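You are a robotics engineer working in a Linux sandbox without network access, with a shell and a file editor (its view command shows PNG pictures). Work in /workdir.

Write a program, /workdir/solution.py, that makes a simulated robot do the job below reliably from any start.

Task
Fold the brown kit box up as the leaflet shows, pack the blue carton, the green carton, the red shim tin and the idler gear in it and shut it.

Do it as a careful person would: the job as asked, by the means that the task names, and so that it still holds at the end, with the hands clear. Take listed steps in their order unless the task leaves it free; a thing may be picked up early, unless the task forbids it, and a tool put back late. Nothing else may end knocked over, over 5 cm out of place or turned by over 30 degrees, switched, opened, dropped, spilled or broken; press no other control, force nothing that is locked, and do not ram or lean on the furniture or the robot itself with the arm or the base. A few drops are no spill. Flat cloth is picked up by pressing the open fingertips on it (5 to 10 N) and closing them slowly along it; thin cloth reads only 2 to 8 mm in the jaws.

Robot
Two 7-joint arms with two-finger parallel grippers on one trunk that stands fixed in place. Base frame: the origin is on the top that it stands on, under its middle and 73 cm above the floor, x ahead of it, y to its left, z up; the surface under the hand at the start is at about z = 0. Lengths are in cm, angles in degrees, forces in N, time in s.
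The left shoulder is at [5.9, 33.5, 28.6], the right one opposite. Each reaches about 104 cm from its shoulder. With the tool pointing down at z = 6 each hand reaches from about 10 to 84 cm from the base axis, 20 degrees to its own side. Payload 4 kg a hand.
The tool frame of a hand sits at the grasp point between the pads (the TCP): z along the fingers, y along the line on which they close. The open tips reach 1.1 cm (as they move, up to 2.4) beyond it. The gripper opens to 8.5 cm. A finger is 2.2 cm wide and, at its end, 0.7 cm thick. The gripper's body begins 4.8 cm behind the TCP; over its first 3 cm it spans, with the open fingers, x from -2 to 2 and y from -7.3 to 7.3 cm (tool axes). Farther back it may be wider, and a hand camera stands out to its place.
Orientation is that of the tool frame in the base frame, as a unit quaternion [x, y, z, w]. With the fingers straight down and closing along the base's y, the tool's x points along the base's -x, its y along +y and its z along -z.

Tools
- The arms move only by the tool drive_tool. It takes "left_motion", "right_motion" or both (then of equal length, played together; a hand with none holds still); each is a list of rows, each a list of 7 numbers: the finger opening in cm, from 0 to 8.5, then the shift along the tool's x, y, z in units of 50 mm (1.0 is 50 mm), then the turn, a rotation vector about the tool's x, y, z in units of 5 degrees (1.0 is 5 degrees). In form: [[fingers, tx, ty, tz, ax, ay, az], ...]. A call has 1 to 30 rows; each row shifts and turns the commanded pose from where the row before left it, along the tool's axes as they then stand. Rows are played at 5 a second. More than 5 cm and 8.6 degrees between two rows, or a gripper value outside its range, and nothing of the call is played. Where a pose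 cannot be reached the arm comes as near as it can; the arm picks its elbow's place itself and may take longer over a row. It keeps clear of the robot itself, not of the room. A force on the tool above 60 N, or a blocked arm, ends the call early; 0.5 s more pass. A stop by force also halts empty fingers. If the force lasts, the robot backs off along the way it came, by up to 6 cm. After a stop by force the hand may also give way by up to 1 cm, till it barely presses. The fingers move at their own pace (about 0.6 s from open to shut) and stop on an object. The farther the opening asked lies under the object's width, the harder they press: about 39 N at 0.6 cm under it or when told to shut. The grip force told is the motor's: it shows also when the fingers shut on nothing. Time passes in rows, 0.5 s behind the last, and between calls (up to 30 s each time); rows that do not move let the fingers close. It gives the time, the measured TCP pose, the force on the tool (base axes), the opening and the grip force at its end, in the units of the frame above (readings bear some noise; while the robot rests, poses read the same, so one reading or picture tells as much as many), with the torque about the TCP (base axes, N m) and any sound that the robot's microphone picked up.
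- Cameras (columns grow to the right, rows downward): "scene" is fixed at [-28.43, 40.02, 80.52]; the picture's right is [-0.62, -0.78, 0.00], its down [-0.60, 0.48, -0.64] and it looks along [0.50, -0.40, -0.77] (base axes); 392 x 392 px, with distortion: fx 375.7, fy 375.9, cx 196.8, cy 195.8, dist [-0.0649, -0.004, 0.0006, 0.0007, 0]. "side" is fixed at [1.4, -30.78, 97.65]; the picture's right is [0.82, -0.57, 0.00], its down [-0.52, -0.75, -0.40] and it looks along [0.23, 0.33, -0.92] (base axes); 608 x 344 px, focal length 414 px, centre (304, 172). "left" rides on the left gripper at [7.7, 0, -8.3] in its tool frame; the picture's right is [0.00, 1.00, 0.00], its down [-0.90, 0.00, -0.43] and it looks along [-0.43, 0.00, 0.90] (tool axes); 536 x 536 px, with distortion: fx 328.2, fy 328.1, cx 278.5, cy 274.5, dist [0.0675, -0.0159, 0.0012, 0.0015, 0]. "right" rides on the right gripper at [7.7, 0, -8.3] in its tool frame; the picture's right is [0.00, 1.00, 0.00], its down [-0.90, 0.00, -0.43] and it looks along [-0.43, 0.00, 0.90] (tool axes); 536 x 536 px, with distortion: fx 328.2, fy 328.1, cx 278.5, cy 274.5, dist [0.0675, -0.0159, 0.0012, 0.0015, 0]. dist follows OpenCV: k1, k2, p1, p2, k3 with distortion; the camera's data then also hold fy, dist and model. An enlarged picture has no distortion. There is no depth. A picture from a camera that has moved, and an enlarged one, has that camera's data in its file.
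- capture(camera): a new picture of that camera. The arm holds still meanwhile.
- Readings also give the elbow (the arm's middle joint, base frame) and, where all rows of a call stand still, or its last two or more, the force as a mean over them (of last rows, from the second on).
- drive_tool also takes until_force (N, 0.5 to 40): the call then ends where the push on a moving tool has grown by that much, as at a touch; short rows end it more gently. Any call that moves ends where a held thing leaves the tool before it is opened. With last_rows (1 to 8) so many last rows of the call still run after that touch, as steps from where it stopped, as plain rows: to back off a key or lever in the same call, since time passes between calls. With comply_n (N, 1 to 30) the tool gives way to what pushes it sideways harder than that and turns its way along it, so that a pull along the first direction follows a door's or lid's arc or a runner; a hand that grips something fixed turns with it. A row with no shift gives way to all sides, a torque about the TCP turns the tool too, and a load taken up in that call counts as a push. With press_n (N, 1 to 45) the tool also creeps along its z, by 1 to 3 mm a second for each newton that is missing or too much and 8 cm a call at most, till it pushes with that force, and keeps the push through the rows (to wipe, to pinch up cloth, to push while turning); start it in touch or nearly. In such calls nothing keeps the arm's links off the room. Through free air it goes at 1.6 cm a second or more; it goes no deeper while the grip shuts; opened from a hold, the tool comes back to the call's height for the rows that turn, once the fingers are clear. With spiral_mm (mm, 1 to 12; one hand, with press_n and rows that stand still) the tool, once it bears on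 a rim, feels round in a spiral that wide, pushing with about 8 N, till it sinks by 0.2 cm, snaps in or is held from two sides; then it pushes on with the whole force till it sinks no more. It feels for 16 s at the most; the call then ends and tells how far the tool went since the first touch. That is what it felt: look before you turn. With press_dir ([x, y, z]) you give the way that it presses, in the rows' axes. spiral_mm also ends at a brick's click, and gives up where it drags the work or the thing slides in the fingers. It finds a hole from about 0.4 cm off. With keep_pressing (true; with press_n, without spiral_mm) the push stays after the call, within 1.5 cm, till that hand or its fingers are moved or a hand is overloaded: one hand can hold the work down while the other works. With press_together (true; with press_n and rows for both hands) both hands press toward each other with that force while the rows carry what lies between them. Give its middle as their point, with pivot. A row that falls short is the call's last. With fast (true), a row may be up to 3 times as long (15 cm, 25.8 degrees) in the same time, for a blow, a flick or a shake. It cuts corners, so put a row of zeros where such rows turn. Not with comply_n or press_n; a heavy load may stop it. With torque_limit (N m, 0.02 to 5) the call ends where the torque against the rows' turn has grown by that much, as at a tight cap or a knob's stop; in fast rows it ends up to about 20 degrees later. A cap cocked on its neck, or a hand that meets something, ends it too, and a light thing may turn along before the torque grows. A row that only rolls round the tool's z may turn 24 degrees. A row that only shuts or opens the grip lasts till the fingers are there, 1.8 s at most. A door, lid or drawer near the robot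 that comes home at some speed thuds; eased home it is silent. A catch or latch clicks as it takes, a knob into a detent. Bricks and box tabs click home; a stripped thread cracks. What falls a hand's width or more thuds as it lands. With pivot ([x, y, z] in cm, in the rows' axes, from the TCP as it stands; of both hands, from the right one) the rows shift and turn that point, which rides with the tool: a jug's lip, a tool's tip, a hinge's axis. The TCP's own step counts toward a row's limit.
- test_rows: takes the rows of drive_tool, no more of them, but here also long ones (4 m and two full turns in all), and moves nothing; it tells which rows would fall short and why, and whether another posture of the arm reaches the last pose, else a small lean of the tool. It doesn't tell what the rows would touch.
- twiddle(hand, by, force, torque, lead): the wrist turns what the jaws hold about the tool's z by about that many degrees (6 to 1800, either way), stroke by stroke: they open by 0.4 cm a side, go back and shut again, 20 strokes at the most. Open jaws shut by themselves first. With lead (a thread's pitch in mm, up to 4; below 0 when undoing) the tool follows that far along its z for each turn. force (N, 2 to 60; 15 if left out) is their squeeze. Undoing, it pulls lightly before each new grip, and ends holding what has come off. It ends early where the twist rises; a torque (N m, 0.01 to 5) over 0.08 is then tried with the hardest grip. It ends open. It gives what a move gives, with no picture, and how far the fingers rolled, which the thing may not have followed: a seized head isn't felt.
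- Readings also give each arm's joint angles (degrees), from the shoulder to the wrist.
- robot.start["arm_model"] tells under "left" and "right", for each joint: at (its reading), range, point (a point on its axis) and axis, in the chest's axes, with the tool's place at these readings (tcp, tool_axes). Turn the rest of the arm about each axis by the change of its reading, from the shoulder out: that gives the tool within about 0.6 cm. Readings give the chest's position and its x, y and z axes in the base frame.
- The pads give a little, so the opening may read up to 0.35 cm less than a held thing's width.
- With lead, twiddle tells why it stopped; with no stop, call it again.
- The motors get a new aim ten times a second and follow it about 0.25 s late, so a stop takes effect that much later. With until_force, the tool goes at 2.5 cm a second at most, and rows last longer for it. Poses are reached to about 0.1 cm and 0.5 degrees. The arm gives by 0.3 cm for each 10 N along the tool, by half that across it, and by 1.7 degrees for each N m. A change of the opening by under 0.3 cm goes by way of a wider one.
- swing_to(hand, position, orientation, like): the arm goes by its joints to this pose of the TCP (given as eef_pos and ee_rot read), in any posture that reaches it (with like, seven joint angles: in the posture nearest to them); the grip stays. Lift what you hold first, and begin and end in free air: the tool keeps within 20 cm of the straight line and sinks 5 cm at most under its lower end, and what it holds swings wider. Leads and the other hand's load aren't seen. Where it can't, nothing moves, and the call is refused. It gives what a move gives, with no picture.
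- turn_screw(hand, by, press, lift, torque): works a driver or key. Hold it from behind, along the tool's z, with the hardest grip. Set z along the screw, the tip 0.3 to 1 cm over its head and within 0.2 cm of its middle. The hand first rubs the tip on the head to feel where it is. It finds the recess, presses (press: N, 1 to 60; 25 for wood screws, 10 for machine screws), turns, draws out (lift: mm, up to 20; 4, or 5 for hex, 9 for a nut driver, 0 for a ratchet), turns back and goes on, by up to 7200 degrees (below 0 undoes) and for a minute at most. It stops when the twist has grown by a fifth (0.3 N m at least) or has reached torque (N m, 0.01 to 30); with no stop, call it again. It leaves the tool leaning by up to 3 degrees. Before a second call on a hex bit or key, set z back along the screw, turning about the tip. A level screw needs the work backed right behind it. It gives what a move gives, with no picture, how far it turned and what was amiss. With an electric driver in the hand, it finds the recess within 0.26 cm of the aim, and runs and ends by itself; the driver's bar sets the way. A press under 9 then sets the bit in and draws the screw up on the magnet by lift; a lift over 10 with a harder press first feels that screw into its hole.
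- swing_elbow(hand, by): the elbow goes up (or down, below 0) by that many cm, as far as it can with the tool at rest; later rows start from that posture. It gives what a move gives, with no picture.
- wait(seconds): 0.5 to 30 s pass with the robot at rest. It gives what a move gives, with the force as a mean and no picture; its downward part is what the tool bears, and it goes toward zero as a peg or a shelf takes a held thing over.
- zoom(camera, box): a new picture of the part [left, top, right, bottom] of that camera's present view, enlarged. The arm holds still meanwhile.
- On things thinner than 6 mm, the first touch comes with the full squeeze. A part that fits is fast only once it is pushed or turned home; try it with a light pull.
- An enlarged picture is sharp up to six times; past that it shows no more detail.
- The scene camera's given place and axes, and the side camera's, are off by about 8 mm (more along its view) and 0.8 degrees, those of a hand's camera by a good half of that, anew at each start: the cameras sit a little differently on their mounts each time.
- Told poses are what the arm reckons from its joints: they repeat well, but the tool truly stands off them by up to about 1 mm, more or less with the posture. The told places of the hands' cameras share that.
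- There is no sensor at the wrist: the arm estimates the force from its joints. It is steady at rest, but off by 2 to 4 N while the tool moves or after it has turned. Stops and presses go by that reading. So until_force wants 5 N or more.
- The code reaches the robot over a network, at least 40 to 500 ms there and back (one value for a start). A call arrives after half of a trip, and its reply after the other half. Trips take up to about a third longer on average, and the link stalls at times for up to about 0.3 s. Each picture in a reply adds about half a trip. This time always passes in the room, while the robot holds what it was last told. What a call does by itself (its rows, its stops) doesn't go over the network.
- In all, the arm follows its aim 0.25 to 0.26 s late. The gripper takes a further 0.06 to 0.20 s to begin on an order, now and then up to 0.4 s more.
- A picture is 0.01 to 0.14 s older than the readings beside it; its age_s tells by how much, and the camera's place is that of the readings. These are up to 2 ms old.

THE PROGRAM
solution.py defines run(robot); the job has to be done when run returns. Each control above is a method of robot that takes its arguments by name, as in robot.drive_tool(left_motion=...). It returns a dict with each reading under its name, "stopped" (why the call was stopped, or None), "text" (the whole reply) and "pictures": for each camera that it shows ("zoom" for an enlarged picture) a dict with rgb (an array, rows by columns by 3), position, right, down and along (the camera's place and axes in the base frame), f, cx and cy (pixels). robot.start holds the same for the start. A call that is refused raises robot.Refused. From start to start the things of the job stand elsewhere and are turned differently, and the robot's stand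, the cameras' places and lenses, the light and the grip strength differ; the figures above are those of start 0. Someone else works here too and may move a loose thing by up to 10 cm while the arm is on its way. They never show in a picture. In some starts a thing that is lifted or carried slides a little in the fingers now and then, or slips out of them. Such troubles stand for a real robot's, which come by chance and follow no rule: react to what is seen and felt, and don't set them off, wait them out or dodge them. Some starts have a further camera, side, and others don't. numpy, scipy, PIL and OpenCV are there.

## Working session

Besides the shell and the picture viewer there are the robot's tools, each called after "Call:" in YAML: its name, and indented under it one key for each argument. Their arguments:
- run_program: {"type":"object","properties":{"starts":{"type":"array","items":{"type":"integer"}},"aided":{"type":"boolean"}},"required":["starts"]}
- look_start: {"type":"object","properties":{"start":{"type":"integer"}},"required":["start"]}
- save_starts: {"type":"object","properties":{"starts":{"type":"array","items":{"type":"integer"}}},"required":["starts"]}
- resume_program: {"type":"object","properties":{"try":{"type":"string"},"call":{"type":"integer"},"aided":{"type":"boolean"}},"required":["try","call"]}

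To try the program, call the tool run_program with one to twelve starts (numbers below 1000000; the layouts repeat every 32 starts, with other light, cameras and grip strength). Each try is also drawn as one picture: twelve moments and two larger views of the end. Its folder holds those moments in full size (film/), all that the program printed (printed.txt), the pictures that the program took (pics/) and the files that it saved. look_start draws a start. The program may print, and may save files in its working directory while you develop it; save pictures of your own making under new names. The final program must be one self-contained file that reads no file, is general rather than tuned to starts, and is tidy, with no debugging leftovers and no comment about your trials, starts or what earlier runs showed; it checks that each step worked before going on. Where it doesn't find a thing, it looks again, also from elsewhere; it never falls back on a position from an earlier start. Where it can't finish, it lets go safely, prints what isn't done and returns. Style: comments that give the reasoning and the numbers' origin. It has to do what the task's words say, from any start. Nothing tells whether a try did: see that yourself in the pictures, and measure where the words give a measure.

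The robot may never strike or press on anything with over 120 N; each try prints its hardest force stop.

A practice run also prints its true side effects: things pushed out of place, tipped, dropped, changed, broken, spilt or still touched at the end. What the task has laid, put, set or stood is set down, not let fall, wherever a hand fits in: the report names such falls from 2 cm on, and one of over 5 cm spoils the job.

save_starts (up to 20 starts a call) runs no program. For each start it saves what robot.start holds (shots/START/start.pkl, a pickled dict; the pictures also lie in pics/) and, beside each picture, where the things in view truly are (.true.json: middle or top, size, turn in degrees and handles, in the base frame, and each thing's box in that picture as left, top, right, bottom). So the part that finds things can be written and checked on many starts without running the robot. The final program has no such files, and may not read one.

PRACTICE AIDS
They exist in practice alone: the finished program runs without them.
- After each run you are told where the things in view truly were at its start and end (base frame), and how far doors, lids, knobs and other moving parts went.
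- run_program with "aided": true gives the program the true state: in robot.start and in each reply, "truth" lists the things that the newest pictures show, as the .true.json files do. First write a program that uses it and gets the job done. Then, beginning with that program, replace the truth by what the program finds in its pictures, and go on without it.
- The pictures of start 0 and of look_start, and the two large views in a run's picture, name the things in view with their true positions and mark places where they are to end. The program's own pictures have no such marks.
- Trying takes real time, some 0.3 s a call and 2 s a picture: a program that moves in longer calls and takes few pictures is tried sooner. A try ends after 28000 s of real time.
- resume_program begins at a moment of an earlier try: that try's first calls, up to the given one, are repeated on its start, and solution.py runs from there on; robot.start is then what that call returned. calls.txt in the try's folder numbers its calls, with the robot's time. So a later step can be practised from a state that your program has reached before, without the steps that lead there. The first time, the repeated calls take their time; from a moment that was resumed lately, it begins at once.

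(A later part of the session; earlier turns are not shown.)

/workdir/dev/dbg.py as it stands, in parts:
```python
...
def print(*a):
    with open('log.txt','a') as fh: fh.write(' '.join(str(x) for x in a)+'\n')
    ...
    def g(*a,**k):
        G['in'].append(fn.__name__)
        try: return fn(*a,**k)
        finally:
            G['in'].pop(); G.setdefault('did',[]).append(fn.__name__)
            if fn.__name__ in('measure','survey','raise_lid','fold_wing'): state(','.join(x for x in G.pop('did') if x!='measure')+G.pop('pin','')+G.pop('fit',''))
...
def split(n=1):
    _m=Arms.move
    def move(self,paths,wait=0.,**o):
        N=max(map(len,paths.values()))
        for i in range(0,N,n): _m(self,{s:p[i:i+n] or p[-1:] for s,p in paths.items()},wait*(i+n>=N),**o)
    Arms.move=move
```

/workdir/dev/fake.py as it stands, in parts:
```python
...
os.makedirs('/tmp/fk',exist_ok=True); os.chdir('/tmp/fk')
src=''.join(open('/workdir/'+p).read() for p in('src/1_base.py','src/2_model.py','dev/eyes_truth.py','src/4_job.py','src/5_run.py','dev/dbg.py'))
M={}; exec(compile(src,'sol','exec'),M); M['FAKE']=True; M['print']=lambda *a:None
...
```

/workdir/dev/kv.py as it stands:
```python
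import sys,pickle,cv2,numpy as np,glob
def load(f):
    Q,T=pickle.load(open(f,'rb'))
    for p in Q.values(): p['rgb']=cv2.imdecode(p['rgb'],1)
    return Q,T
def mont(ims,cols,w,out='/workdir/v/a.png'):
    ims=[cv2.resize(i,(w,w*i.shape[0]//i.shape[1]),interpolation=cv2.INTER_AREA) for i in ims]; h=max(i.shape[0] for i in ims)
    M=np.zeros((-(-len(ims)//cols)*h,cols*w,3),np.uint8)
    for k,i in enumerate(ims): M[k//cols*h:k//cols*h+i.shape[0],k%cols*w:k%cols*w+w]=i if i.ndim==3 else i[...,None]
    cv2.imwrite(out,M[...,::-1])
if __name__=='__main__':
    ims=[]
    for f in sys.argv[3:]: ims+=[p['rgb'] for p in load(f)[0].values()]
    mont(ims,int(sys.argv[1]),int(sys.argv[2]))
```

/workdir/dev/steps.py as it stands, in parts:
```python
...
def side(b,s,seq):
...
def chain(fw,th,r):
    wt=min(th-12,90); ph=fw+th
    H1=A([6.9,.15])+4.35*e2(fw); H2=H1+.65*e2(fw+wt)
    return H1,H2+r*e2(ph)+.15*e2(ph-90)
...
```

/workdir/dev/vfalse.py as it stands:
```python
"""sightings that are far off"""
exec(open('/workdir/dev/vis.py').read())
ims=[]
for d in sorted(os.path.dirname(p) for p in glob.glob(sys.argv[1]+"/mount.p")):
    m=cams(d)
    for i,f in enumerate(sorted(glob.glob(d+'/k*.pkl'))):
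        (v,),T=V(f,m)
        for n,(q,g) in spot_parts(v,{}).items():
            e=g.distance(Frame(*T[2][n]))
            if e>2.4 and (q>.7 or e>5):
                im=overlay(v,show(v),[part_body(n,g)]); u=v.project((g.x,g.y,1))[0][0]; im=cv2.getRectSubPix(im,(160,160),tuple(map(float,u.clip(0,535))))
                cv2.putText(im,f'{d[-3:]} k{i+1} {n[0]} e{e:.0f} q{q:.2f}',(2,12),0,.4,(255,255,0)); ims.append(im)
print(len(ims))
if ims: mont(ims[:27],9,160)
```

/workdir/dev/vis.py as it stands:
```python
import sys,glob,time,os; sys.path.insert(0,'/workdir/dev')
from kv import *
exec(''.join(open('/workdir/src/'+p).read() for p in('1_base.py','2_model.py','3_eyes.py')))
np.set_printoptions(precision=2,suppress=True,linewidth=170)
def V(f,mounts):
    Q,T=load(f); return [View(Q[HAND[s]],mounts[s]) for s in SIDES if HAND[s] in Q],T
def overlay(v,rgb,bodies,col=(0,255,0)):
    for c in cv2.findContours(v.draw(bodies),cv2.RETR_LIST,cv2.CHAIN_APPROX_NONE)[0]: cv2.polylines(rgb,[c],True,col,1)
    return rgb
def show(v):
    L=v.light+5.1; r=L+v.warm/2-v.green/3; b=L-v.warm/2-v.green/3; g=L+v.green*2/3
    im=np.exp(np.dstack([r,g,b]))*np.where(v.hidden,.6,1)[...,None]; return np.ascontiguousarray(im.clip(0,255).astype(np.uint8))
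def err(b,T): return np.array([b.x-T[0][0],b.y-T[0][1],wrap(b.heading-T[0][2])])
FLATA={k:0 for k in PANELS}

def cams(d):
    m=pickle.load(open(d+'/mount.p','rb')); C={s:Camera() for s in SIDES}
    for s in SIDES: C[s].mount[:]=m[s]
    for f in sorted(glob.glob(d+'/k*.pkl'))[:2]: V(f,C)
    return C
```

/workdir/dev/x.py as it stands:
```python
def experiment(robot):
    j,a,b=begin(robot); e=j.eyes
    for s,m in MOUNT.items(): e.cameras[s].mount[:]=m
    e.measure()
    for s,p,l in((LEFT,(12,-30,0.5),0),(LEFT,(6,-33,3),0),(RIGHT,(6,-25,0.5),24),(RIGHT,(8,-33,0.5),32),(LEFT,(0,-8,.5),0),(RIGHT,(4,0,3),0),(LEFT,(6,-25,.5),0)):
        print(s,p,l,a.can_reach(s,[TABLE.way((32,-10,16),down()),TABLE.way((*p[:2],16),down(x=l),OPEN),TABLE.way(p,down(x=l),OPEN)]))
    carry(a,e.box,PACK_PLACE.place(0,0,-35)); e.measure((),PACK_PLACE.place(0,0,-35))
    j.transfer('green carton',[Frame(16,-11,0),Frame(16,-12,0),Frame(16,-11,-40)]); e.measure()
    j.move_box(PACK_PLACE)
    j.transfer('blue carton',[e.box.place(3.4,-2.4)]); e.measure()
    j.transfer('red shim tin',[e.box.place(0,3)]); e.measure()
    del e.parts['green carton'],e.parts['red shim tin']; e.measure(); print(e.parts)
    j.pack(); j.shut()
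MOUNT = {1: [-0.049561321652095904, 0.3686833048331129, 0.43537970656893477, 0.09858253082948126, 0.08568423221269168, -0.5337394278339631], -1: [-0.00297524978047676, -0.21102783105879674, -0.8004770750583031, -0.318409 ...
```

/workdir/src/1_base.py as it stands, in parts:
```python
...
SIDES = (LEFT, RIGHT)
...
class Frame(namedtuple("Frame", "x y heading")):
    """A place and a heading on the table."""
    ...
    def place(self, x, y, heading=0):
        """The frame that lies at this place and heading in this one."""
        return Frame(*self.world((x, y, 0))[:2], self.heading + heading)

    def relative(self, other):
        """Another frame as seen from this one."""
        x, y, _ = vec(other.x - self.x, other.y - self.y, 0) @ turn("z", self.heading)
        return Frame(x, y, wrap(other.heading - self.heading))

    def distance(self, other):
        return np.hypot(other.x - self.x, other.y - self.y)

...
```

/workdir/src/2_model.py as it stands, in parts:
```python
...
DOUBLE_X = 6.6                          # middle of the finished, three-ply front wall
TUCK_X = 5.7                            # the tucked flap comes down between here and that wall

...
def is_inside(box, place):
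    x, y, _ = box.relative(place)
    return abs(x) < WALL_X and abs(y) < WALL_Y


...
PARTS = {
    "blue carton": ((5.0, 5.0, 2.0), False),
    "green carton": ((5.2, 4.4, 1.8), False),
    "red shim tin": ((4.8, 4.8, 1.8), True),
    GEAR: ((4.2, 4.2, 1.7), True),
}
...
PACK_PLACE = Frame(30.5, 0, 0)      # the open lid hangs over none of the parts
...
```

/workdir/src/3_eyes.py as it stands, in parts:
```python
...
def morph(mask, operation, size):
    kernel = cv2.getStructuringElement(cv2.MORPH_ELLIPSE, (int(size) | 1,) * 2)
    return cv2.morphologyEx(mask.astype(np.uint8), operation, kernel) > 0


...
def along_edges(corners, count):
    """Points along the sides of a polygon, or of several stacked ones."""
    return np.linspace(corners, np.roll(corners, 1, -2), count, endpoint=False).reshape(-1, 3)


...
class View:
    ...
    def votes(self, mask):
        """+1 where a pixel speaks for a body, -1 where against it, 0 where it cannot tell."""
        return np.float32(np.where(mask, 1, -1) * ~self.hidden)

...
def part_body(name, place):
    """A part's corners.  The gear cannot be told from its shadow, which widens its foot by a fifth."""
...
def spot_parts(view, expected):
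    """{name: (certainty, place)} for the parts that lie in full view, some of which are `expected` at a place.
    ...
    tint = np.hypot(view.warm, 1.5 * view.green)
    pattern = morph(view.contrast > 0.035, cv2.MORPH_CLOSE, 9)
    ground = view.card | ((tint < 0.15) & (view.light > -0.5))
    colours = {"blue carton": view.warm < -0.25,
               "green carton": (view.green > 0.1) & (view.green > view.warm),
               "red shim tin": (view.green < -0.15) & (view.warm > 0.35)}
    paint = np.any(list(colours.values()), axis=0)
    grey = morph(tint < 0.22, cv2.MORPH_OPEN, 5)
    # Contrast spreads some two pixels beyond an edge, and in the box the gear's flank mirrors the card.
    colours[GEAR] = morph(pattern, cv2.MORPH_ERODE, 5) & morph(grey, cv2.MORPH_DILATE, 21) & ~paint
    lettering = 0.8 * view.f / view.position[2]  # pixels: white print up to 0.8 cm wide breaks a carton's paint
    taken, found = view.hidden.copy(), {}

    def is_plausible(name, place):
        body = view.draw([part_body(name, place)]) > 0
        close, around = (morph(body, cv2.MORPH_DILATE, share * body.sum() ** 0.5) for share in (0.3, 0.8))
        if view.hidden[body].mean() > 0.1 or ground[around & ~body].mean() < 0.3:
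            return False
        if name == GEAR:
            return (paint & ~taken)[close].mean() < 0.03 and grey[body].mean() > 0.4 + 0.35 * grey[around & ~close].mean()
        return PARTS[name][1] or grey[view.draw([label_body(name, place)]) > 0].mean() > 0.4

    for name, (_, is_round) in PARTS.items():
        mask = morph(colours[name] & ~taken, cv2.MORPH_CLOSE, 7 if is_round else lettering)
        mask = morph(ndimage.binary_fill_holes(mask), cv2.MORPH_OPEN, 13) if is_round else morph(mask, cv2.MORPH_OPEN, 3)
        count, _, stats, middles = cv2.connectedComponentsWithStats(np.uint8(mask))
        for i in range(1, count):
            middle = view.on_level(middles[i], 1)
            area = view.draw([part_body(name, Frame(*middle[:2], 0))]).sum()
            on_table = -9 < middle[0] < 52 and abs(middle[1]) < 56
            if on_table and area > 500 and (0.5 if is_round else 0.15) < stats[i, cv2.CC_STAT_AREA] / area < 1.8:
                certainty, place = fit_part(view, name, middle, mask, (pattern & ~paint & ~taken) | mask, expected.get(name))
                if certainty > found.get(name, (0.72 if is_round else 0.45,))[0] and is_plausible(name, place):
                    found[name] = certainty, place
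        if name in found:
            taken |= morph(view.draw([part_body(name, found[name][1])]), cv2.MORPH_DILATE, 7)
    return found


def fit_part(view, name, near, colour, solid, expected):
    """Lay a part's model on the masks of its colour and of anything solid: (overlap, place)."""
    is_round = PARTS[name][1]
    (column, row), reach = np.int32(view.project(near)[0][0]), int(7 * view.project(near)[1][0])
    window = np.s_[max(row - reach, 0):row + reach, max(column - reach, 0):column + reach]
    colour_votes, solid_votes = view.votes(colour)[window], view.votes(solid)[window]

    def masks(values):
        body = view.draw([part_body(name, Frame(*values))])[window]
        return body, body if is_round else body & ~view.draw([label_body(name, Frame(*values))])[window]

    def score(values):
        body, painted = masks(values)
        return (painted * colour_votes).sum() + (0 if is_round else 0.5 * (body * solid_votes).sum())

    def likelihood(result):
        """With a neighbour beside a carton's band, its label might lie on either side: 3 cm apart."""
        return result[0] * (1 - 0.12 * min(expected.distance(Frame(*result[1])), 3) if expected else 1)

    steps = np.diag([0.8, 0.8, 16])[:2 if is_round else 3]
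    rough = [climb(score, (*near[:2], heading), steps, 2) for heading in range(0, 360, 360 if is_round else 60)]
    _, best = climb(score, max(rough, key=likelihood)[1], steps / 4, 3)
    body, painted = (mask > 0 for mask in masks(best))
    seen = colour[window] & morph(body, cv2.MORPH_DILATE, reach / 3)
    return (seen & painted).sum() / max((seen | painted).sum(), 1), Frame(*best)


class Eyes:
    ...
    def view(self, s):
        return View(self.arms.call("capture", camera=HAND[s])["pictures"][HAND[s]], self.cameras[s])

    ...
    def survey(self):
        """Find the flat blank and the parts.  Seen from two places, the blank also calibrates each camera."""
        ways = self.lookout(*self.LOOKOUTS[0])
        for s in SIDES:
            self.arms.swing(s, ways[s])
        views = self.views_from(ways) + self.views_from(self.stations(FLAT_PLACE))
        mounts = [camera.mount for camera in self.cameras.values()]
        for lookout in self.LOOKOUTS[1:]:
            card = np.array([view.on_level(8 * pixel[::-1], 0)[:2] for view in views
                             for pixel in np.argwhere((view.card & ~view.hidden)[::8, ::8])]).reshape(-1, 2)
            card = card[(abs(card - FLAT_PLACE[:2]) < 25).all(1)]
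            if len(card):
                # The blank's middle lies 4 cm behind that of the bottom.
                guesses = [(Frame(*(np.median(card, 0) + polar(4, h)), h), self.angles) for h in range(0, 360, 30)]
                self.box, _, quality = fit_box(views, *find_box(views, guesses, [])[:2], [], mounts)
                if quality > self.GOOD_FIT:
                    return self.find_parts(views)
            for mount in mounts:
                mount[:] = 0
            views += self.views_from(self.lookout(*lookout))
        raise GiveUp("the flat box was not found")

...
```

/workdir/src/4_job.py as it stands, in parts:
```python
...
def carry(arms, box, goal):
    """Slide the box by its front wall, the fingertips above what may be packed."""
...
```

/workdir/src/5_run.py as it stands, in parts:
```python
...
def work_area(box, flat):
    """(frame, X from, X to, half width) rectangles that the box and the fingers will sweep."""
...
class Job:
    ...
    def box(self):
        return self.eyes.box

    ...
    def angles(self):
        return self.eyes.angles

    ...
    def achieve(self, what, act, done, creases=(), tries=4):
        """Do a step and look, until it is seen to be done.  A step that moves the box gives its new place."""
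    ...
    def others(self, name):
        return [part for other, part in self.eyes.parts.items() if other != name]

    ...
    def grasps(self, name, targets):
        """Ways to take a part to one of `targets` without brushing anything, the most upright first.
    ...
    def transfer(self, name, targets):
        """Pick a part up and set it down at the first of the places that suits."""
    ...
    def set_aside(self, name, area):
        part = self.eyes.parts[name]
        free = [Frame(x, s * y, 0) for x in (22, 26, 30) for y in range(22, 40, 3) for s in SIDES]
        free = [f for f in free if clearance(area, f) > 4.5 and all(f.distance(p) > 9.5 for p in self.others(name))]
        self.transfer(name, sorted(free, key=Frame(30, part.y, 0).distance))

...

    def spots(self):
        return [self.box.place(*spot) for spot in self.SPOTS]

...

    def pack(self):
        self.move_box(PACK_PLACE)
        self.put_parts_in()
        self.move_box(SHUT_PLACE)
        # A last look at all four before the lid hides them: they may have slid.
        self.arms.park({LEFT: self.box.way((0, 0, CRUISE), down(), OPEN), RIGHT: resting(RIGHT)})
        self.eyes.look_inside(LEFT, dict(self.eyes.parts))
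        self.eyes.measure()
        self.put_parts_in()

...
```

```bash
cd /workdir && cp runs/071_start55/mount.p runs/072_start55/ && python3 - <<'E'
exec(open('/workdir/dev/vis.py').read())
d='runs/072_start55'; m=cams(d); print({s:np.round(c.cast,2) for s,c in m.items()},{s:np.round(c.cast,2) for s,c in cams('runs/071_start55').items()})
ims=[]
for i,f in enumerate(sorted(glob.glob(d+'/k*.pkl'))):
    (v,),T=V(f,m)
    print(f[-18:],{n[0]:(round(float(g.distance(Frame(*T[2][n]))),1),round(float(q),2)) for n,(q,g) in spot_parts(v,{}).items() if n in T[2]})
    if i<2: ims+=[show(v),np.uint8(v.card)*255]
mont(ims,4,300)
E
```

```text
{1: array([ 5.02, -0.05, -0.03], dtype=float32), -1: array([ 5.11, -0.15, -0.01], dtype=float32)} {1: array([ 5.01, -0.05, -0.03], dtype=float32), -1: array([ 5.18, -0.15, -0.01], dtype=float32)}
rt55/k001_look.pkl {'g': (0.8, 0.72), 'r': (0.2, 0.93)}
rt55/k002_look.pkl {'i': (0.6, 0.89)}
rt55/k003_look.pkl {'r': (0.2, 0.94), 'i': (0.4, 0.91)}
rt55/k004_look.pkl {'b': (0.1, 0.62), 'g': (0.1, 0.8)}
rt55/k005_look.pkl {'g': (0.7, 0.74), 'r': (0.1, 0.94)}
rt55/k006_look.pkl {}
k007_pin_green.pkl {'g': (0.2, 0.95)}
k008_pin_green.pkl {'g': (0.2, 0.95)}
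rt55/k009_look.pkl {'g': (0.5, 0.62), 'r': (0.1, 0.93)}
rt55/k010_look.pkl {'g': (0.2, 0.87)}
rt55/k011_look.pkl {'r': (0.2, 0.93)}
rt55/k012_look.pkl {'g': (0.1, 0.87), 'i': (0.4, 0.84)}
/k013_pin_blue.pkl {'b': (0.2, 0.92)}
/k014_pin_blue.pkl {'b': (0.2, 0.98)}
rt55/k015_look.pkl {'b': (0.3, 0.65), 'r': (0.2, 0.93)}
rt55/k016_look.pkl {'b': (0.4, 0.63), 'g': (0.1, 0.89), 'i': (0.2, 0.88)}
5/k017_pin_red.pkl {'r': (0.1, 0.95), 'i': (0.2, 0.96)}
```

View /workdir/v/a.png

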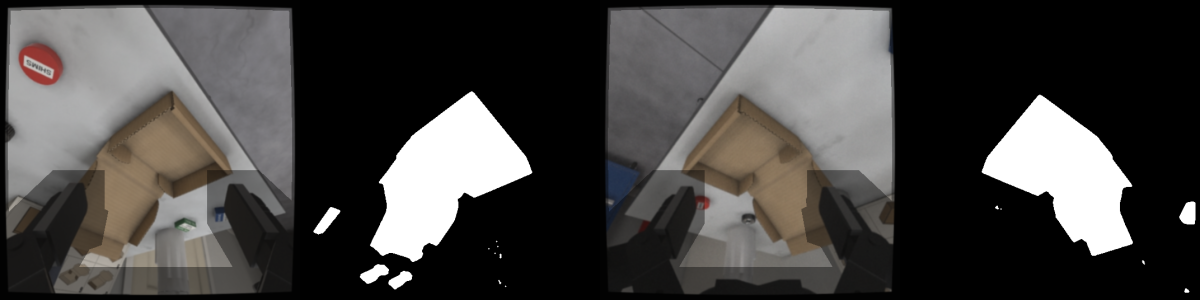

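```bash
cd /workdir && python3 - <<'E'
def sub(path,a,b):
    s=open(path).read(); assert s.count(a)==1,(path,a,s.count(a)); open(path,'w').write(s.replace(a,b))
e='src/3_eyes.py'
sub(e,"fit_part(view, name, middle, mask, (pattern & ~paint & ~taken) | mask, expected.get(name))","fit_part(view, name, middle, mask, solid, white, expected.get(name))")
sub(e,"        count, _, stats, middles = cv2","        solid = mask | (pattern & ~paint & ~taken)\n        count, _, stats, middles = cv2")
sub(e,"    # Contrast spreads","    white = morph(grey & (view.light > -0.7), cv2.MORPH_CLOSE, 5)\n    # Contrast spreads")
sub(e,'''def fit_part(view, name, near, colour, solid, expected):
    """Lay a part's model on the masks of its colour and of anything solid: (overlap, place)."""''','''def fit_part(view, name, near, colour, solid, white, expected):
    """Lay a part's model on the masks of its colour, of anything solid and of anything white: (overlap, place)."""''')
sub(e,"colour_votes, solid_votes = view.votes(colour)[window], view.votes(solid)[window]","colour_votes, solid_votes, white_votes = (view.votes(mask)[window] for mask in (colour, solid, white))")
sub(e,"return (painted * colour_votes).sum() + (0 if is_round else 0.5 * (body * solid_votes).sum())","rest = 0 if is_round else 0.5 * (body * solid_votes + (body - painted) * white_votes).sum()\n        return (painted * colour_votes).sum() + rest")
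sub('dev/dbg.py',"    for s in SIDES:\n        if j.arms.reading","    for n in PARTS:\n        if PARTS[n][1] and n in j.eyes.parts: j.eyes.parts[n]=j.eyes.parts[n]._replace(heading=0)\n    for s in SIDES:\n        if j.arms.reading")
s=open('dev/x.py').read().split('\n'); del s[4:6]; s.insert(2,"    e.angles['back']=40"); open('dev/x.py','w').write('\n'.join(s))
E
python3 dev/vfalse.py 'runs/07[01]_start5[56]'; E=2 python3 dev/vpin.py 'runs/0[67][013]_*'; ./mk dev/x.py
```

```text
0
('blue carton', False) 34 miss 0 mean [0.18 0.93] max e 0.32 min q 0.8
('blue carton', True) 47 miss 0 mean [0.17 0.86] max e 0.42 min q 0.54
('green carton', False) 37 miss 2 mean [0.15 0.95] max e 0.31 min q 0.75
('green carton', True) 27 miss 0 mean [0.19 0.84] max e 1.33 min q 0.61
('idler gear', False) 29 miss 0 mean [0.3  0.93] max e 0.54 min q 0.9
('idler gear', True) 28 miss 0 mean [0.45 0.9 ] max e 1.03 min q 0.73
('red shim tin', False) 38 miss 0 mean [0.24 0.96] max e 0.41 min q 0.93
('red shim tin', True) 24 miss 0 mean [0.2  0.95] max e 0.39 min q 0.85
```

Call:
resume_program:
  try: "071_start55"
  call: 154
  aided: true

```text
start 55: the program ran to its end; ended at 719 s after 251 calls; force stops 0; side effects: none; picture: runs/073_start55/film.png
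truly, at the start (base frame, cm): brown kit box middle [17.9, 0.1, 0.2], turned 113.0 degrees; blue carton middle [27.2, -29.9, 1.0], turned 62.0 degrees; brown kit box inside top [17.8, 0.0, 0.3], turned 113.0 degrees; green carton middle [14.6, -29.2, 0.9], turned 101.0 degrees; red shim tin middle [26.8, 23.3, 0.9], turned 110.0 degrees; idler gear middle [10.4, 22.8, 0.9], turned 31.0 degrees; brown kit box inner wall middle [30.8, 5.7, 0.2], turned to 0.0 degrees (shut 90.0, open 0.0); brown kit box left front ear middle [30.9, -6.6, 0.2], turned to -0.0 degrees (shut 90.0, open 0.0); brown kit box wall top middle [28.5, 4.7, 0.2], turned to -0.0 degrees (shut 90.0, open 0.0); brown kit box right front ear middle [21.9, 14.2, 0.2], turned to -0.0 degrees (shut 90.0, open 0.0); brown kit box front wall middle [26.3, 3.7, 0.2], turned to -0.0 degrees (shut 90.0, open 0.0); brown kit box left side middle [22.4, -10.3, 0.2], turned to 0.0 degrees (shut 90.0, open 0.0); brown kit box left back ear middle [14.2, -13.8, 0.2], turned to 0.0 degrees (shut 90.0, open 0.0)
truly, at the end (base frame, cm): brown kit box middle [30.4, -0.1, 0.2], turned 56.0 degrees; blue carton middle [31.8, -4.0, 1.3], turned 57.0 degrees; brown kit box inside top [30.3, -0.1, 0.3], turned 56.0 degrees; green carton middle [15.7, -11.4, 0.9], turned 92.0 degrees; red shim tin middle [29.9, 4.7, 1.2], turned 88.0 degrees; idler gear middle [25.8, -1.4, 1.2], turned 17.0 degrees; brown kit box right lid wing middle [23.4, 15.0, 8.4], turned to 95.7 degrees (shut 90.0, open 0.0); brown kit box wall top middle [35.9, -3.9, 4.5], turned to 83.3 degrees (shut 90.0, open 0.0); brown kit box right side middle [35.6, 7.4, 2.3], turned to 88.9 degrees (shut 90.0, open 0.0); brown kit box front wall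 middle [36.1, -4.1, 2.3], turned to 89.3 degrees (shut 90.0, open 0.0); brown kit box right back ear middle [28.8, 9.2, 2.3], turned to 88.3 degrees (shut 90.0, open 0.0); brown kit box inner wall middle [35.6, -3.7, 2.4], turned to 95.7 degrees (shut 90.0, open 0.0); brown kit box left side middle [25.2, -7.7, 2.3], turned to 88.9 degrees (shut 90.0, open 0.0); brown kit box lid middle [17.9, 8.4, 7.0], turned to -0.1 degrees (shut 90.0, open 0.0); brown kit box lid flap middle [13.7, 11.3, 12.8], turned to 44.4 degrees (shut 90.0, open 0.0); brown kit box back wall middle [23.4, 4.7, 1.5], turned to 39.6 degrees (shut 90.0, open 0.0)
truly, parts that move: brown kit box inner wall turns from 90 (shut) to 0 (open) degrees: 0 at the start, 0 to 96.5 on the way, 95.7 at the end; brown kit box left front ear turns from 90 (shut) to 0 (open) degrees: -0 at the start, -0 to 89.5 on the way, 89.5 at the end; brown kit box wall top turns from 90 (shut) to 0 (open) degrees: -0 at the start, -0 to 84.8 on the way, 83.3 at the end; brown kit box right front ear turns from 90 (shut) to 0 (open) degrees: -0 at the start, -0 to 89.5 on the way, 89.5 at the end; brown kit box front wall turns from 90 (shut) to 0 (open) degrees: -0 at the start, -0 to 89.7 on the way, 89.3 at the end; brown kit box left side turns from 90 (shut) to 0 (open) degrees: 0 at the start, 0 to 88.9 on the way, 88.9 at the end; brown kit box left back ear turns from 90 (shut) to 0 (open) degrees: 0 at the start, 0 to 88.6 on the way, 88.5 at the end; brown kit box right side turns from 90 (shut) to 0 (open) degrees: 88.9 at the start, 88.9 to 88.9 on the way, 88.9 at the end
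```

```bash
cd /workdir && cat runs/$(ls runs | tail -1)/log.txt | sed 's/np.float64//g' | cut -c1-200
```

```text
#4 t330  q0.74 [30.7,0,0] front=89 top=85 inner=94 s+=89 fe+=90 be+=88 s-=89 fe-=90 be-=89 w-=96
   LOWQ  q0.68 [30.5,-0.1,-35] []
#13 t342 carry q0.68 [30.5,-0.1,-35] back=40 flap=44 w+=96
   LOWQ  q0.68 [30.5,-0.1,-35.1] []
#33 t371 transfer g e0.1 g e0.1 q0.68 [g[15.8,-11]] [30.5,-0.1,-35] 
#42 t383 carry q0.78 [30.5,-0.1,0] 
#63 t414 transfer b e0.2 b e0.2[3.3,-2.3] q0.78 [b[3.3,-2.2]] [30.5,-0.1,0] 
   STOP 74 stopped in row 15 (left hand): touch
#85 t450 transfer r e0.1 r e0.1 q0.78 [30.5,-0.1,0] 
#89 t452  q0.78 [30.5,-0.1,0] 
{'idler gear': Frame(x=10.4, y=22.8, heading=0), 'blue carton': Frame(x=(34.001620061250975), y=(-2.3940122785140145), heading=(90.09785621144859)), 'green carton': Frame(x=(15.779553017216575), y=(-1
#109 t484 transfer i e0.1 i e0.3[-3,-3.6] q0.78 [i[-3,-3.6]] [30.5,-0.1,0] 
#129 t512 transfer r e0.1 r e0.1[-3.1,3.7] q0.77 [r[-3.1,3.7]] [30.5,-0.1,0] 
   LOWQ  q0.69 [30.5,-0.2,-34.5] []
#141 t532 transfer,transfer,carry q0.69 [b[3.3,-2.5]] [r[-3.1,3.7]] [i[-3.1,-3.7]] [30.4,-0.1,-34] top=83
   STOP 152 stopped in row 15 (right hand): touch
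   STOP 154 stopped in row 15 (right hand): touch
   LOWQ  q0.70 [30.4,-0.1,-34.6] []
#163 t569 transfer g e0.1 g e0.1 q0.70 [30.4,-0.1,-34] 
   STOP 174 stopped in row 15 (right hand): touch
   LOWQ  q0.69 [30.5,-0.1,-34.5] []
#185 t609 transfer g e0.2 g e0.1 q0.69 [30.4,-0.1,-34] 
   STOP 196 stopped in row 15 (right hand): touch
   STOP 198 stopped in row 15 (right hand): touch
   LOWQ  q0.68 [30.4,-0.2,-34.5] []
#207 t646 transfer g e0.2 g e0.2 q0.68 [30.4,-0.1,-34] 
   STOP 218 stopped in row 15 (right hand): touch
   STOP 220 stopped in row 15 (right hand): touch
   LOWQ  q0.68 [30.5,-0.2,-34.6] []
#229 t683 transfer g e0.2 g e0.2 q0.68 [30.4,-0.1,-34] 
   STOP 240 stopped in row 15 (right hand): touch
   LOWQ  q0.68 [30.4,-0.1,-34.5] []
#251 t719 transfer g e0.2 g e0.1 q0.68 [30.4,-0.1,-34] 
GIVEUP could not pack the green carton
#251 t719 end [30.4,-0.1,-34] 
wall 452
```

```bash
cd /workdir && python3 - <<'E'
r='src/5_run.py'
s=open(r).read(); i=s.index("    def spots(self):"); k=s.index("    def pack(self):")
s=s[:i]+'''    def free_spots(self, parts):
        """The spots, in the box's frame, on which none of these parts lies."""
        return [spot for spot in self.SPOTS if all(self.box.place(*spot).distance(part) > 2.5 for part in parts)]

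    def is_packed(self, name):
        """Whether a part lies in the box, clear of the flap, of the wings and of the spots still to be filled."""
        part = self.eyes.parts[name]
        corners = part_body(name, self.box.relative(part))
        rim = along_edges(corners[corners[:, 2] > 0], 4)[:, :2]
        needed = (2.6, 3.4)  # half of the largest part, and of it with the fingers
        return (is_inside(self.box, part) and rim[:, 0].max() < TUCK_X and abs(rim[:, 1]).max() < TUCK_Y
                and not any((abs(rim - spot) < needed).all(1).any() for spot in self.free_spots(self.eyes.parts.values())))

    def put_parts_in(self):
        def put_in(name):
            with suppress(OutOfReach):
                return self.transfer(name, [self.box.place(*spot) for spot in self.free_spots(self.others(name))])
            with suppress(OutOfReach):
                return self.set_aside(name, work_area(self.box, flat=False))
            # Then the open lid hangs over it, so turn that to the other side.
            return carry(self.arms, self.box, PACK_PLACE.place(0, 0, 35 * np.sign(self.eyes.parts[name].y)))

        def turn_of(name):
            """First what lies askew in the box, then what is near an arm's base and so allows few grasps."""
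            part = self.eyes.parts[name]
            return (not is_inside(self.box, part),
                    min(np.hypot(*(self.arms.chain[s].shoulder[:2] - part[:2])) for s in SIDES))

        for name in sorted(PARTS, key=turn_of):
            self.achieve(f"pack the {name}", lambda: put_in(name), lambda: self.is_packed(name), tries=6)

'''+s[k:]
open(r,'w').write(s)
m='src/2_model.py'; s=open(m).read()
s=s.replace("TUCK_X = 5.7                            # the tucked flap comes down between here and that wall","TUCK_X, TUCK_Y = 5.7, 8.0               # flap and wings come down between here and the walls"); open(m,'w').write(s)
s=open('dev/x.py').read().replace("e.box.place(0,3)","e.box.place(-.5,4.5)"); open('dev/x.py','w').write(s)
E
./mk dev/x.py
```

```text
(no output)
```

Call:
resume_program:
  try: "071_start55"
  call: 154
  aided: true

```text
start 55: the program ran to its end; ended at 634 s after 211 calls; force stops 0; side effects: none; picture: runs/074_start55/film.png
truly, at the start (base frame, cm): brown kit box middle [17.9, 0.1, 0.2], turned 113.0 degrees; blue carton middle [27.2, -29.9, 1.0], turned 62.0 degrees; brown kit box inside top [17.8, 0.0, 0.3], turned 113.0 degrees; green carton middle [14.6, -29.2, 0.9], turned 101.0 degrees; red shim tin middle [26.8, 23.3, 0.9], turned 110.0 degrees; idler gear middle [10.4, 22.8, 0.9], turned 31.0 degrees; brown kit box inner wall middle [30.8, 5.7, 0.2], turned to 0.0 degrees (shut 90.0, open 0.0); brown kit box left front ear middle [30.9, -6.6, 0.2], turned to -0.0 degrees (shut 90.0, open 0.0); brown kit box wall top middle [28.5, 4.7, 0.2], turned to -0.0 degrees (shut 90.0, open 0.0); brown kit box right front ear middle [21.9, 14.2, 0.2], turned to -0.0 degrees (shut 90.0, open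 0.0); brown kit box front wall middle [26.3, 3.7, 0.2], turned to -0.0 degrees (shut 90.0, open 0.0); brown kit box left side middle [22.4, -10.3, 0.2], turned to 0.0 degrees (shut 90.0, open 0.0); brown kit box left back ear middle [14.2, -13.8, 0.2], turned to 0.0 degrees (shut 90.0, open 0.0)
truly, at the end (base frame, cm): brown kit box middle [30.9, -1.2, 0.2], turned 109.0 degrees; brown kit box inside top [30.8, -1.3, 0.3], turned 109.0 degrees; red shim tin middle [29.0, -5.8, 1.2], turned 141.0 degrees; idler gear middle [34.6, -3.8, 1.2], turned 71.0 degrees; brown kit box left lid wing middle [33.3, -9.4, 2.8], turned to 95.6 degrees (shut 90.0, open 0.0); brown kit box left side middle [34.0, -9.9, 2.3], turned to 89.1 degrees (shut 90.0, open 0.0); brown kit box wall top middle [37.2, 1.0, 4.5], turned to 82.5 degrees (shut 90.0, open 0.0); brown kit box left front ear middle [39.3, -5.1, 2.3], turned to 89.5 degrees (shut 90.0, open 0.0); brown kit box right lid wing middle [27.7, 6.7, 2.8], turned to 95.4 degrees (shut 90.0, open 0.0); brown kit box lid flap middle [36.4, 0.7, 2.6], turned to 86.2 degrees (shut 90.0, open 0.0); brown kit box front wall middle [37.5, 1.1, 2.3], turned to 89.4 degrees (shut 90.0, open 0.0); brown kit box inner wall middle [36.8, 0.9, 2.4], turned to 96.5 degrees (shut 90.0, open 0.0); brown kit box right side middle [27.9, 7.5, 2.3], turned to 89.1 degrees (shut 90.0, open 0.0); brown kit box left back ear middle [26.9, -9.7, 2.3], turned to 89.4 degrees (shut 90.0, open 0.0); brown kit box lid middle [30.3, -1.4, 4.4], turned to 93.3 degrees (shut 90.0, open 0.0); brown kit box back wall middle [24.3, -3.5, 2.3], turned to 87.1 degrees (shut 90.0, open 0.0)
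truly, parts that move: brown kit box inner wall turns from 90 (shut) to 0 (open) degrees: 0 at the start, 0 to 97.7 on the way, 96.5 at the end; brown kit box left front ear turns from 90 (shut) to 0 (open) degrees: -0 at the start, -0 to 89.5 on the way, 89.5 at the end; brown kit box wall top turns from 90 (shut) to 0 (open) degrees: -0 at the start, -0 to 84.8 on the way, 82.5 at the end; brown kit box right front ear turns from 90 (shut) to 0 (open) degrees: -0 at the start, -0 to 89.5 on the way, 89.5 at the end; brown kit box front wall turns from 90 (shut) to 0 (open) degrees: -0 at the start, -0 to 89.5 on the way, 89.4 at the end; brown kit box left side turns from 90 (shut) to 0 (open) degrees: 0 at the start, 0 to 89.1 on the way, 89.1 at the end; brown kit box left back ear turns from 90 (shut) to 0 (open) degrees: 0 at the start, 0 to 90.1 on the way, 89.4 at the end; brown kit box right side turns from 90 (shut) to 0 (open) degrees: 88.9 at the start, 88.8 to 89.1 on the way, 89.1 at the end
```

```bash
cd /workdir && cat runs/$(ls runs | tail -1)/log.txt | grep -v LOWQ | sed 's/np.float64//g' | cut -c1-160 | tail -n +5
```

```text
#63 t413 transfer b e0.2 b e0.1[3.4,-2.3] q0.74 [b[3.4,-2.2]] [30.5,-0.1,0] 
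#83 t440 transfer r e0.2 r e0.1[-0.5,4.5] q0.72 [r[-0.5,4.6]] [30.5,-0.1,0] 
#87 t443  q0.74 [30.5,-0.1,0] 
{'idler gear': Frame(x=10.4, y=22.8, heading=0), 'blue carton': Frame(x=(34.026506719691305), y=(-2.3884628162698585), heading=(89.8483280376885)), 'red shim ti
#107 t470 transfer r e0.1[-0.5,4.5] r e0.1[-3.2,-3.8] q0.73 [r[-3.2,-3.8]] [30.5,0,0] 
#127 t498 transfer b e0.2[3.4,-2.2] b e0.2[-3.4,3.7] q0.75 [b[-3.4,3.9]] [30.5,-0.2,0] 
#147 t530 transfer i e0.1 i e0.1[2.6,-3.8] q0.75 [i[2.6,-3.7]] [30.5,-0.2,0] 
#159 t550 transfer,transfer,carry q0.66 [b[-3.5,3.9]] [r[-3.2,-3.7]] [i[2.6,-3.7]] [30.6,0,-35] top=83 inner=96
#179 t581 transfer g e0.2 g e0.2[2.3,3.6] q0.65 [g[2.4,3.6]] [30.6,0,-35] 
#188 t593 carry q0.94 [b[-3.5,3.9]] [g[2.3,3.6]] [r[-3.4,-3.7]] [i[2.5,-3.7]] [30.5,-1.5,20] 
#195 t601  r e0.0[-3.3,-3.8] b e0.1[-3.5,3.8] i e0.1[2.5,-3.7] g e0.2[2.3,3.6] q0.94 [30.5,-1.5,20] 
#211 t634 shut_lid q1.00 [30.9,-1.2,19] back=87 lid=93 flap=86
#211 t634 end [30.9,-1.2,19] 
wall 378
```

```bash
cd /workdir && ./mk && df -h . | tail -1
```

```text
(no output)
```

Call:
run_program:
  starts: [96,99,100,102,103,104,106,108,109,110,112,113]
  aided: true

```text
start 96: the program ran to its end; ended at 693 s after 388 calls; force stops 0; side effects: none; picture: runs/075_start96/film.png
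truly, at the start (base frame, cm): brown kit box middle [15.1, -2.5, 0.2], turned -106.0 degrees; blue carton middle [5.7, 23.5, 1.0], turned -67.0 degrees; brown kit box inside top [15.2, -2.5, 0.3], turned -106.0 degrees; green carton middle [17.5, 19.4, 0.9], turned 111.0 degrees; red shim tin middle [20.4, -21.4, 0.9], turned 103.0 degrees; idler gear middle [30.2, -24.5, 0.9], turned -14.0 degrees; leaflet middle [53.7, -2.6, 13.3], turned -88.0 degrees; brown kit box left lid wing middle [35.1, 2.4, 0.2], turned to 0.0 degrees (shut 90.0, open 0.0); brown kit box left back ear middle [26.9, 5.9, 0.2], turned to 0.0 degrees (shut 90.0, open 0.0); brown kit box lid flap middle [39.8, -9.6, 0.2], turned to 0.0 degrees (shut 90.0, open 0.0); brown kit box lid middle [32.0, -7.4, 0.2], turned to -0.0 degrees (shut 90.0, open 0.0); brown kit box right lid wing middle [29.4, -17.4, 0.2], turned to 0.0 degrees (shut 90.0, open 0.0); brown kit box back wall middle [23.8, -5.0, 0.2], turned to -0.0 degrees (shut 90.0, open 0.0); brown kit box left side middle [18.2, 8.4, 0.2], turned to 0.0 degrees (shut 90.0, open 0.0); brown kit box right back ear middle [20.6, -15.8, 0.2], turned to 0.0 degrees (shut 90.0, open 0.0)
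truly, at the end (base frame, cm): brown kit box middle [30.9, -1.2, 0.2], turned 110.0 degrees; blue carton middle [34.3, -3.7, 1.3], turned 20.0 degrees; brown kit box inside top [30.8, -1.2, 0.3], turned 110.0 degrees; green carton middle [28.7, -5.8, 1.2], turned 109.0 degrees; red shim tin middle [26.4, 1.2, 1.2], turned 101.0 degrees; idler gear middle [31.7, 3.0, 1.2], turned -3.0 degrees; brown kit box left lid wing middle [33.5, -9.4, 2.8], turned to 94.4 degrees (shut 90.0, open 0.0); brown kit box right front ear middle [34.9, 7.2, 2.3], turned to 89.5 degrees (shut 90.0, open 0.0); brown kit box left side middle [34.1, -9.8, 2.3], turned to 89.2 degrees (shut 90.0, open 0.0); brown kit box wall top middle [37.1, 1.1, 4.5], turned to 82.9 degrees (shut 90.0, open 0.0); brown kit box left front ear middle [39.3, -5.0, 2.3], turned to 89.5 degrees (shut 90.0, open 0.0); brown kit box front wall middle [37.4, 1.2, 2.3], turned to 89.3 degrees (shut 90.0, open 0.0); brown kit box lid flap middle [36.3, 0.8, 2.6], turned to 86.0 degrees (shut 90.0, open 0.0); brown kit box inner wall middle [36.8, 1.0, 2.4], turned to 96.1 degrees (shut 90.0, open 0.0); brown kit box right lid wing middle [27.5, 6.7, 2.8], turned to 94.2 degrees (shut 90.0, open 0.0); brown kit box right side middle [27.7, 7.5, 2.3], turned to 89.2 degrees (shut 90.0, open 0.0)
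truly, parts that move: brown kit box left lid wing turns from 90 (shut) to 0 (open) degrees: 0 at the start, -0.2 to 172 on the way, 94.4 at the end; brown kit box left back ear turns from 90 (shut) to 0 (open) degrees: 0 at the start, -70.9 to 161.2 on the way, 89.4 at the end; brown kit box lid flap turns from 90 (shut) to 0 (open) degrees: 0 at the start, -2.5 to 99 on the way, 86 at the end; brown kit box lid turns from 90 (shut) to 0 (open) degrees: -0 at the start, -0.4 to 93.5 on the way, 93.5 at the end; brown kit box right lid wing turns from 90 (shut) to 0 (open) degrees: 0 at the start, -0.2 to 172 on the way, 94.2 at the end; brown kit box back wall turns from 90 (shut) to 0 (open) degrees: -0 at the start, -0.5 to 90.6 on the way, 87.1 at the end; brown kit box left side turns from 90 (shut) to 0 (open) degrees: 0 at the start, -0.1 to 158.4 on the way, 89.2 at the end; brown kit box right back ear turns from 90 (shut) to 0 (open) degrees: 0 at the start, -70.1 to 162.4 on the way, 89.4 at the end

start 99: the program ran to its end; ended at 717 s after 413 calls; force stops 0; side effects: none; picture: runs/075_start99/film.png
truly, at the start (base frame, cm): brown kit box middle [16.4, 1.2, 0.2], turned -88.0 degrees; blue carton middle [17.6, 28.1, 1.0], turned -168.0 degrees; brown kit box inside top [16.6, 1.2, 0.3], turned -88.0 degrees; green carton middle [32.5, 18.8, 0.9], turned -95.0 degrees; red shim tin middle [17.3, -27.6, 0.9], turned -1.0 degrees; idler gear middle [23.3, -14.8, 0.9], turned -122.0 degrees; leaflet middle [53.4, 1.8, 13.3], turned -88.0 degrees; brown kit box right lid wing middle [34.7, -8.3, 0.2], turned to 0.0 degrees (shut 90.0, open 0.0); brown kit box lid flap middle [42.1, 2.3, 0.2], turned to -0.0 degrees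 (shut 90.0, open 0.0); brown kit box left lid wing middle [33.9, 12.3, 0.2], turned to 0.0 degrees (shut 90.0, open 0.0); brown kit box right back ear middle [25.9, -9.7, 0.2], turned to 0.0 degrees (shut 90.0, open 0.0); brown kit box lid middle [34.0, 1.9, 0.2], turned to 0.0 degrees (shut 90.0, open 0.0); brown kit box left back ear middle [25.0, 12.9, 0.2], turned to 0.0 degrees (shut 90.0, open 0.0); brown kit box back wall middle [25.5, 1.6, 0.2], turned to 0.0 degrees (shut 90.0, open 0.0); brown kit box right side middle [16.9, -10.1, 0.2], turned to 0.0 degrees (shut 90.0, open 0.0)
truly, at the end (base frame, cm): brown kit box middle [31.1, -1.2, 0.2], turned 110.0 degrees; blue carton middle [26.9, 1.1, 1.3], turned -160.0 degrees; brown kit box inside top [30.9, -1.3, 0.3], turned 110.0 degrees; green carton middle [32.1, 3.1, 1.2], turned -70.0 degrees; red shim tin middle [29.2, -5.8, 1.2], turned 8.0 degrees; idler gear middle [34.6, -4.0, 1.2], turned -111.0 degrees; brown kit box left lid wing middle [33.5, -9.4, 2.7], turned to 95.2 degrees (shut 90.0, open 0.0); brown kit box right front ear middle [35.1, 7.1, 2.3], turned to 89.5 degrees (shut 90.0, open 0.0); brown kit box left side middle [34.1, -9.8, 2.3], turned to 89.9 degrees (shut 90.0, open 0.0); brown kit box wall top middle [37.3, 1.0, 4.5], turned to 85.5 degrees (shut 90.0, open 0.0); brown kit box left front ear middle [39.4, -5.1, 2.3], turned to 89.5 degrees (shut 90.0, open 0.0); brown kit box front wall middle [37.6, 1.1, 2.3], turned to 89.3 degrees (shut 90.0, open 0.0); leaflet middle [53.4, 1.8, 13.3], turned -88.0 degrees; brown kit box inner wall middle [36.9, 0.9, 2.4], turned to 93.5 degrees (shut 90.0, open 0.0); brown kit box lid flap middle [36.5, 0.7, 2.5], turned to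 85.5 degrees (shut 90.0, open 0.0); brown kit box right lid wing middle [27.7, 6.7, 2.7], turned to 95.3 degrees (shut 90.0, open 0.0)
truly, parts that move: brown kit box right lid wing turns from 90 (shut) to 0 (open) degrees: 0 at the start, -0.1 to 172 on the way, 95.3 at the end; brown kit box lid flap turns from 90 (shut) to 0 (open) degrees: -0 at the start, -1.3 to 106.5 on the way, 85.5 at the end; brown kit box left lid wing turns from 90 (shut) to 0 (open) degrees: 0 at the start, -0.2 to 172 on the way, 95.2 at the end; brown kit box right back ear turns from 90 (shut) to 0 (open) degrees: 0 at the start, -70.1 to 163.5 on the way, 89.3 at the end; brown kit box lid turns from 90 (shut) to 0 (open) degrees: 0 at the start, -0.4 to 94 on the way, 94 at the end; brown kit box left back ear turns from 90 (shut) to 0 (open) degrees: 0 at the start, -69.7 to 163 on the way, 89.3 at the end; brown kit box back wall turns from 90 (shut) to 0 (open) degrees: 0 at the start, -0.6 to 90.6 on the way, 87.2 at the end; brown kit box right side turns from 90 (shut) to 0 (open) degrees: 0 at the start, -0.1 to 158.2 on the way, 89.9 at the end

start 100: the program ran to its end; ended at 553 s after 278 calls; force stops 0; side effects: none; picture: runs/075_start100/film.png
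truly, at the start (base frame, cm): brown kit box middle [17.2, 3.5, 0.2], turned 54.0 degrees; blue carton middle [8.2, -19.6, 1.0], turned 155.0 degrees; brown kit box inside top [17.0, 3.6, 0.3], turned 54.0 degrees; green carton middle [21.2, -26.9, 0.9], turned 117.0 degrees; red shim tin middle [16.2, 24.9, 0.9], turned -127.0 degrees; idler gear middle [32.0, 32.4, 0.9], turned -112.0 degrees; brown kit box right front ear middle [31.3, 7.3, 0.2], turned to -0.0 degrees (shut 90.0, open 0.0); brown kit box right side middle [23.8, 12.7, 0.2], turned to 0.0 degrees (shut 90.0, open 0.0); brown kit box inner wall middle [28.6, -4.7, 0.2], turned to 0.0 degrees (shut 90.0, open 0.0); brown kit box wall top middle [26.6, -3.2, 0.2], turned to -0.0 degrees (shut 90.0, open 0.0); brown kit box right back ear middle [16.4, 17.9, 0.2], turned to 0.0 degrees (shut 90.0, open 0.0); brown kit box front wall middle [24.6, -1.8, 0.2], turned to -0.0 degrees (shut 90.0, open 0.0); brown kit box right lid wing middle [8.6, 22.3, 0.2], turned to 0.0 degrees (shut 90.0, open 0.0); brown kit box left front ear middle [18.2, -11.1, 0.2], turned to -0.0 degrees (shut 90.0, open 0.0); brown kit box back wall middle [9.8, 8.8, 0.2], turned to -0.0 degrees (shut 90.0, open 0.0)
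truly, at the end (base frame, cm): brown kit box middle [30.9, -1.2, 0.2], turned 110.0 degrees; blue carton middle [26.9, 1.3, 1.3], turned -161.0 degrees; brown kit box inside top [30.8, -1.2, 0.3], turned 110.0 degrees; green carton middle [34.8, -3.7, 1.2], turned -160.0 degrees; red shim tin middle [29.3, -5.7, 1.2], turned -103.0 degrees; idler gear middle [32.4, 3.3, 1.2], turned -92.0 degrees; brown kit box left lid wing middle [33.5, -9.4, 2.7], turned to 94.7 degrees (shut 90.0, open 0.0); brown kit box right front ear middle [34.9, 7.2, 2.3], turned to 89.5 degrees (shut 90.0, open 0.0); brown kit box left side middle [34.1, -9.8, 2.3], turned to 89.3 degrees (shut 90.0, open 0.0); brown kit box wall top middle [37.1, 1.1, 4.5], turned to 81.4 degrees (shut 90.0, open 0.0); brown kit box left front ear middle [39.4, -4.9, 2.3], turned to 89.5 degrees (shut 90.0, open 0.0); brown kit box front wall middle [37.5, 1.2, 2.3], turned to 89.4 degrees (shut 90.0, open 0.0); brown kit box inner wall middle [36.8, 1.0, 2.4], turned to 97.6 degrees (shut 90.0, open 0.0); brown kit box lid flap middle [36.4, 0.8, 2.5], turned to 85.8 degrees (shut 90.0, open 0.0); brown kit box right lid wing middle [27.5, 6.7, 2.7], turned to 94.6 degrees (shut 90.0, open 0.0); brown kit box right side middle [27.8, 7.4, 2.3], turned to 89.3 degrees (shut 90.0, open 0.0)
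truly, parts that move: brown kit box right front ear turns from 90 (shut) to 0 (open) degrees: -0 at the start, -64.7 to 160.4 on the way, 89.5 at the end; brown kit box right side turns from 90 (shut) to 0 (open) degrees: 0 at the start, -0.1 to 156.6 on the way, 89.3 at the end; brown kit box inner wall turns from 90 (shut) to 0 (open) degrees: 0 at the start, 0 to 111.4 on the way, 97.6 at the end; brown kit box wall top turns from 90 (shut) to 0 (open) degrees: -0 at the start, -0 to 97.4 on the way, 81.4 at the end; brown kit box right back ear turns from 90 (shut) to 0 (open) degrees: 0 at the start, -64.6 to 161.2 on the way, 89.5 at the end; brown kit box front wall turns from 90 (shut) to 0 (open) degrees: -0 at the start, -0 to 90.8 on the way, 89.4 at the end; brown kit box right lid wing turns from 90 (shut) to 0 (open) degrees: 0 at the start, 0 to 172 on the way, 94.6 at the end; brown kit box left front ear turns from 90 (shut) to 0 (open) degrees: -0 at the start, -68.2 to 160.5 on the way, 89.5 at the end

start 102: the program ran to its end; ended at 523 s after 281 calls; force stops 0; side effects: none; picture: runs/075_start102/film.png
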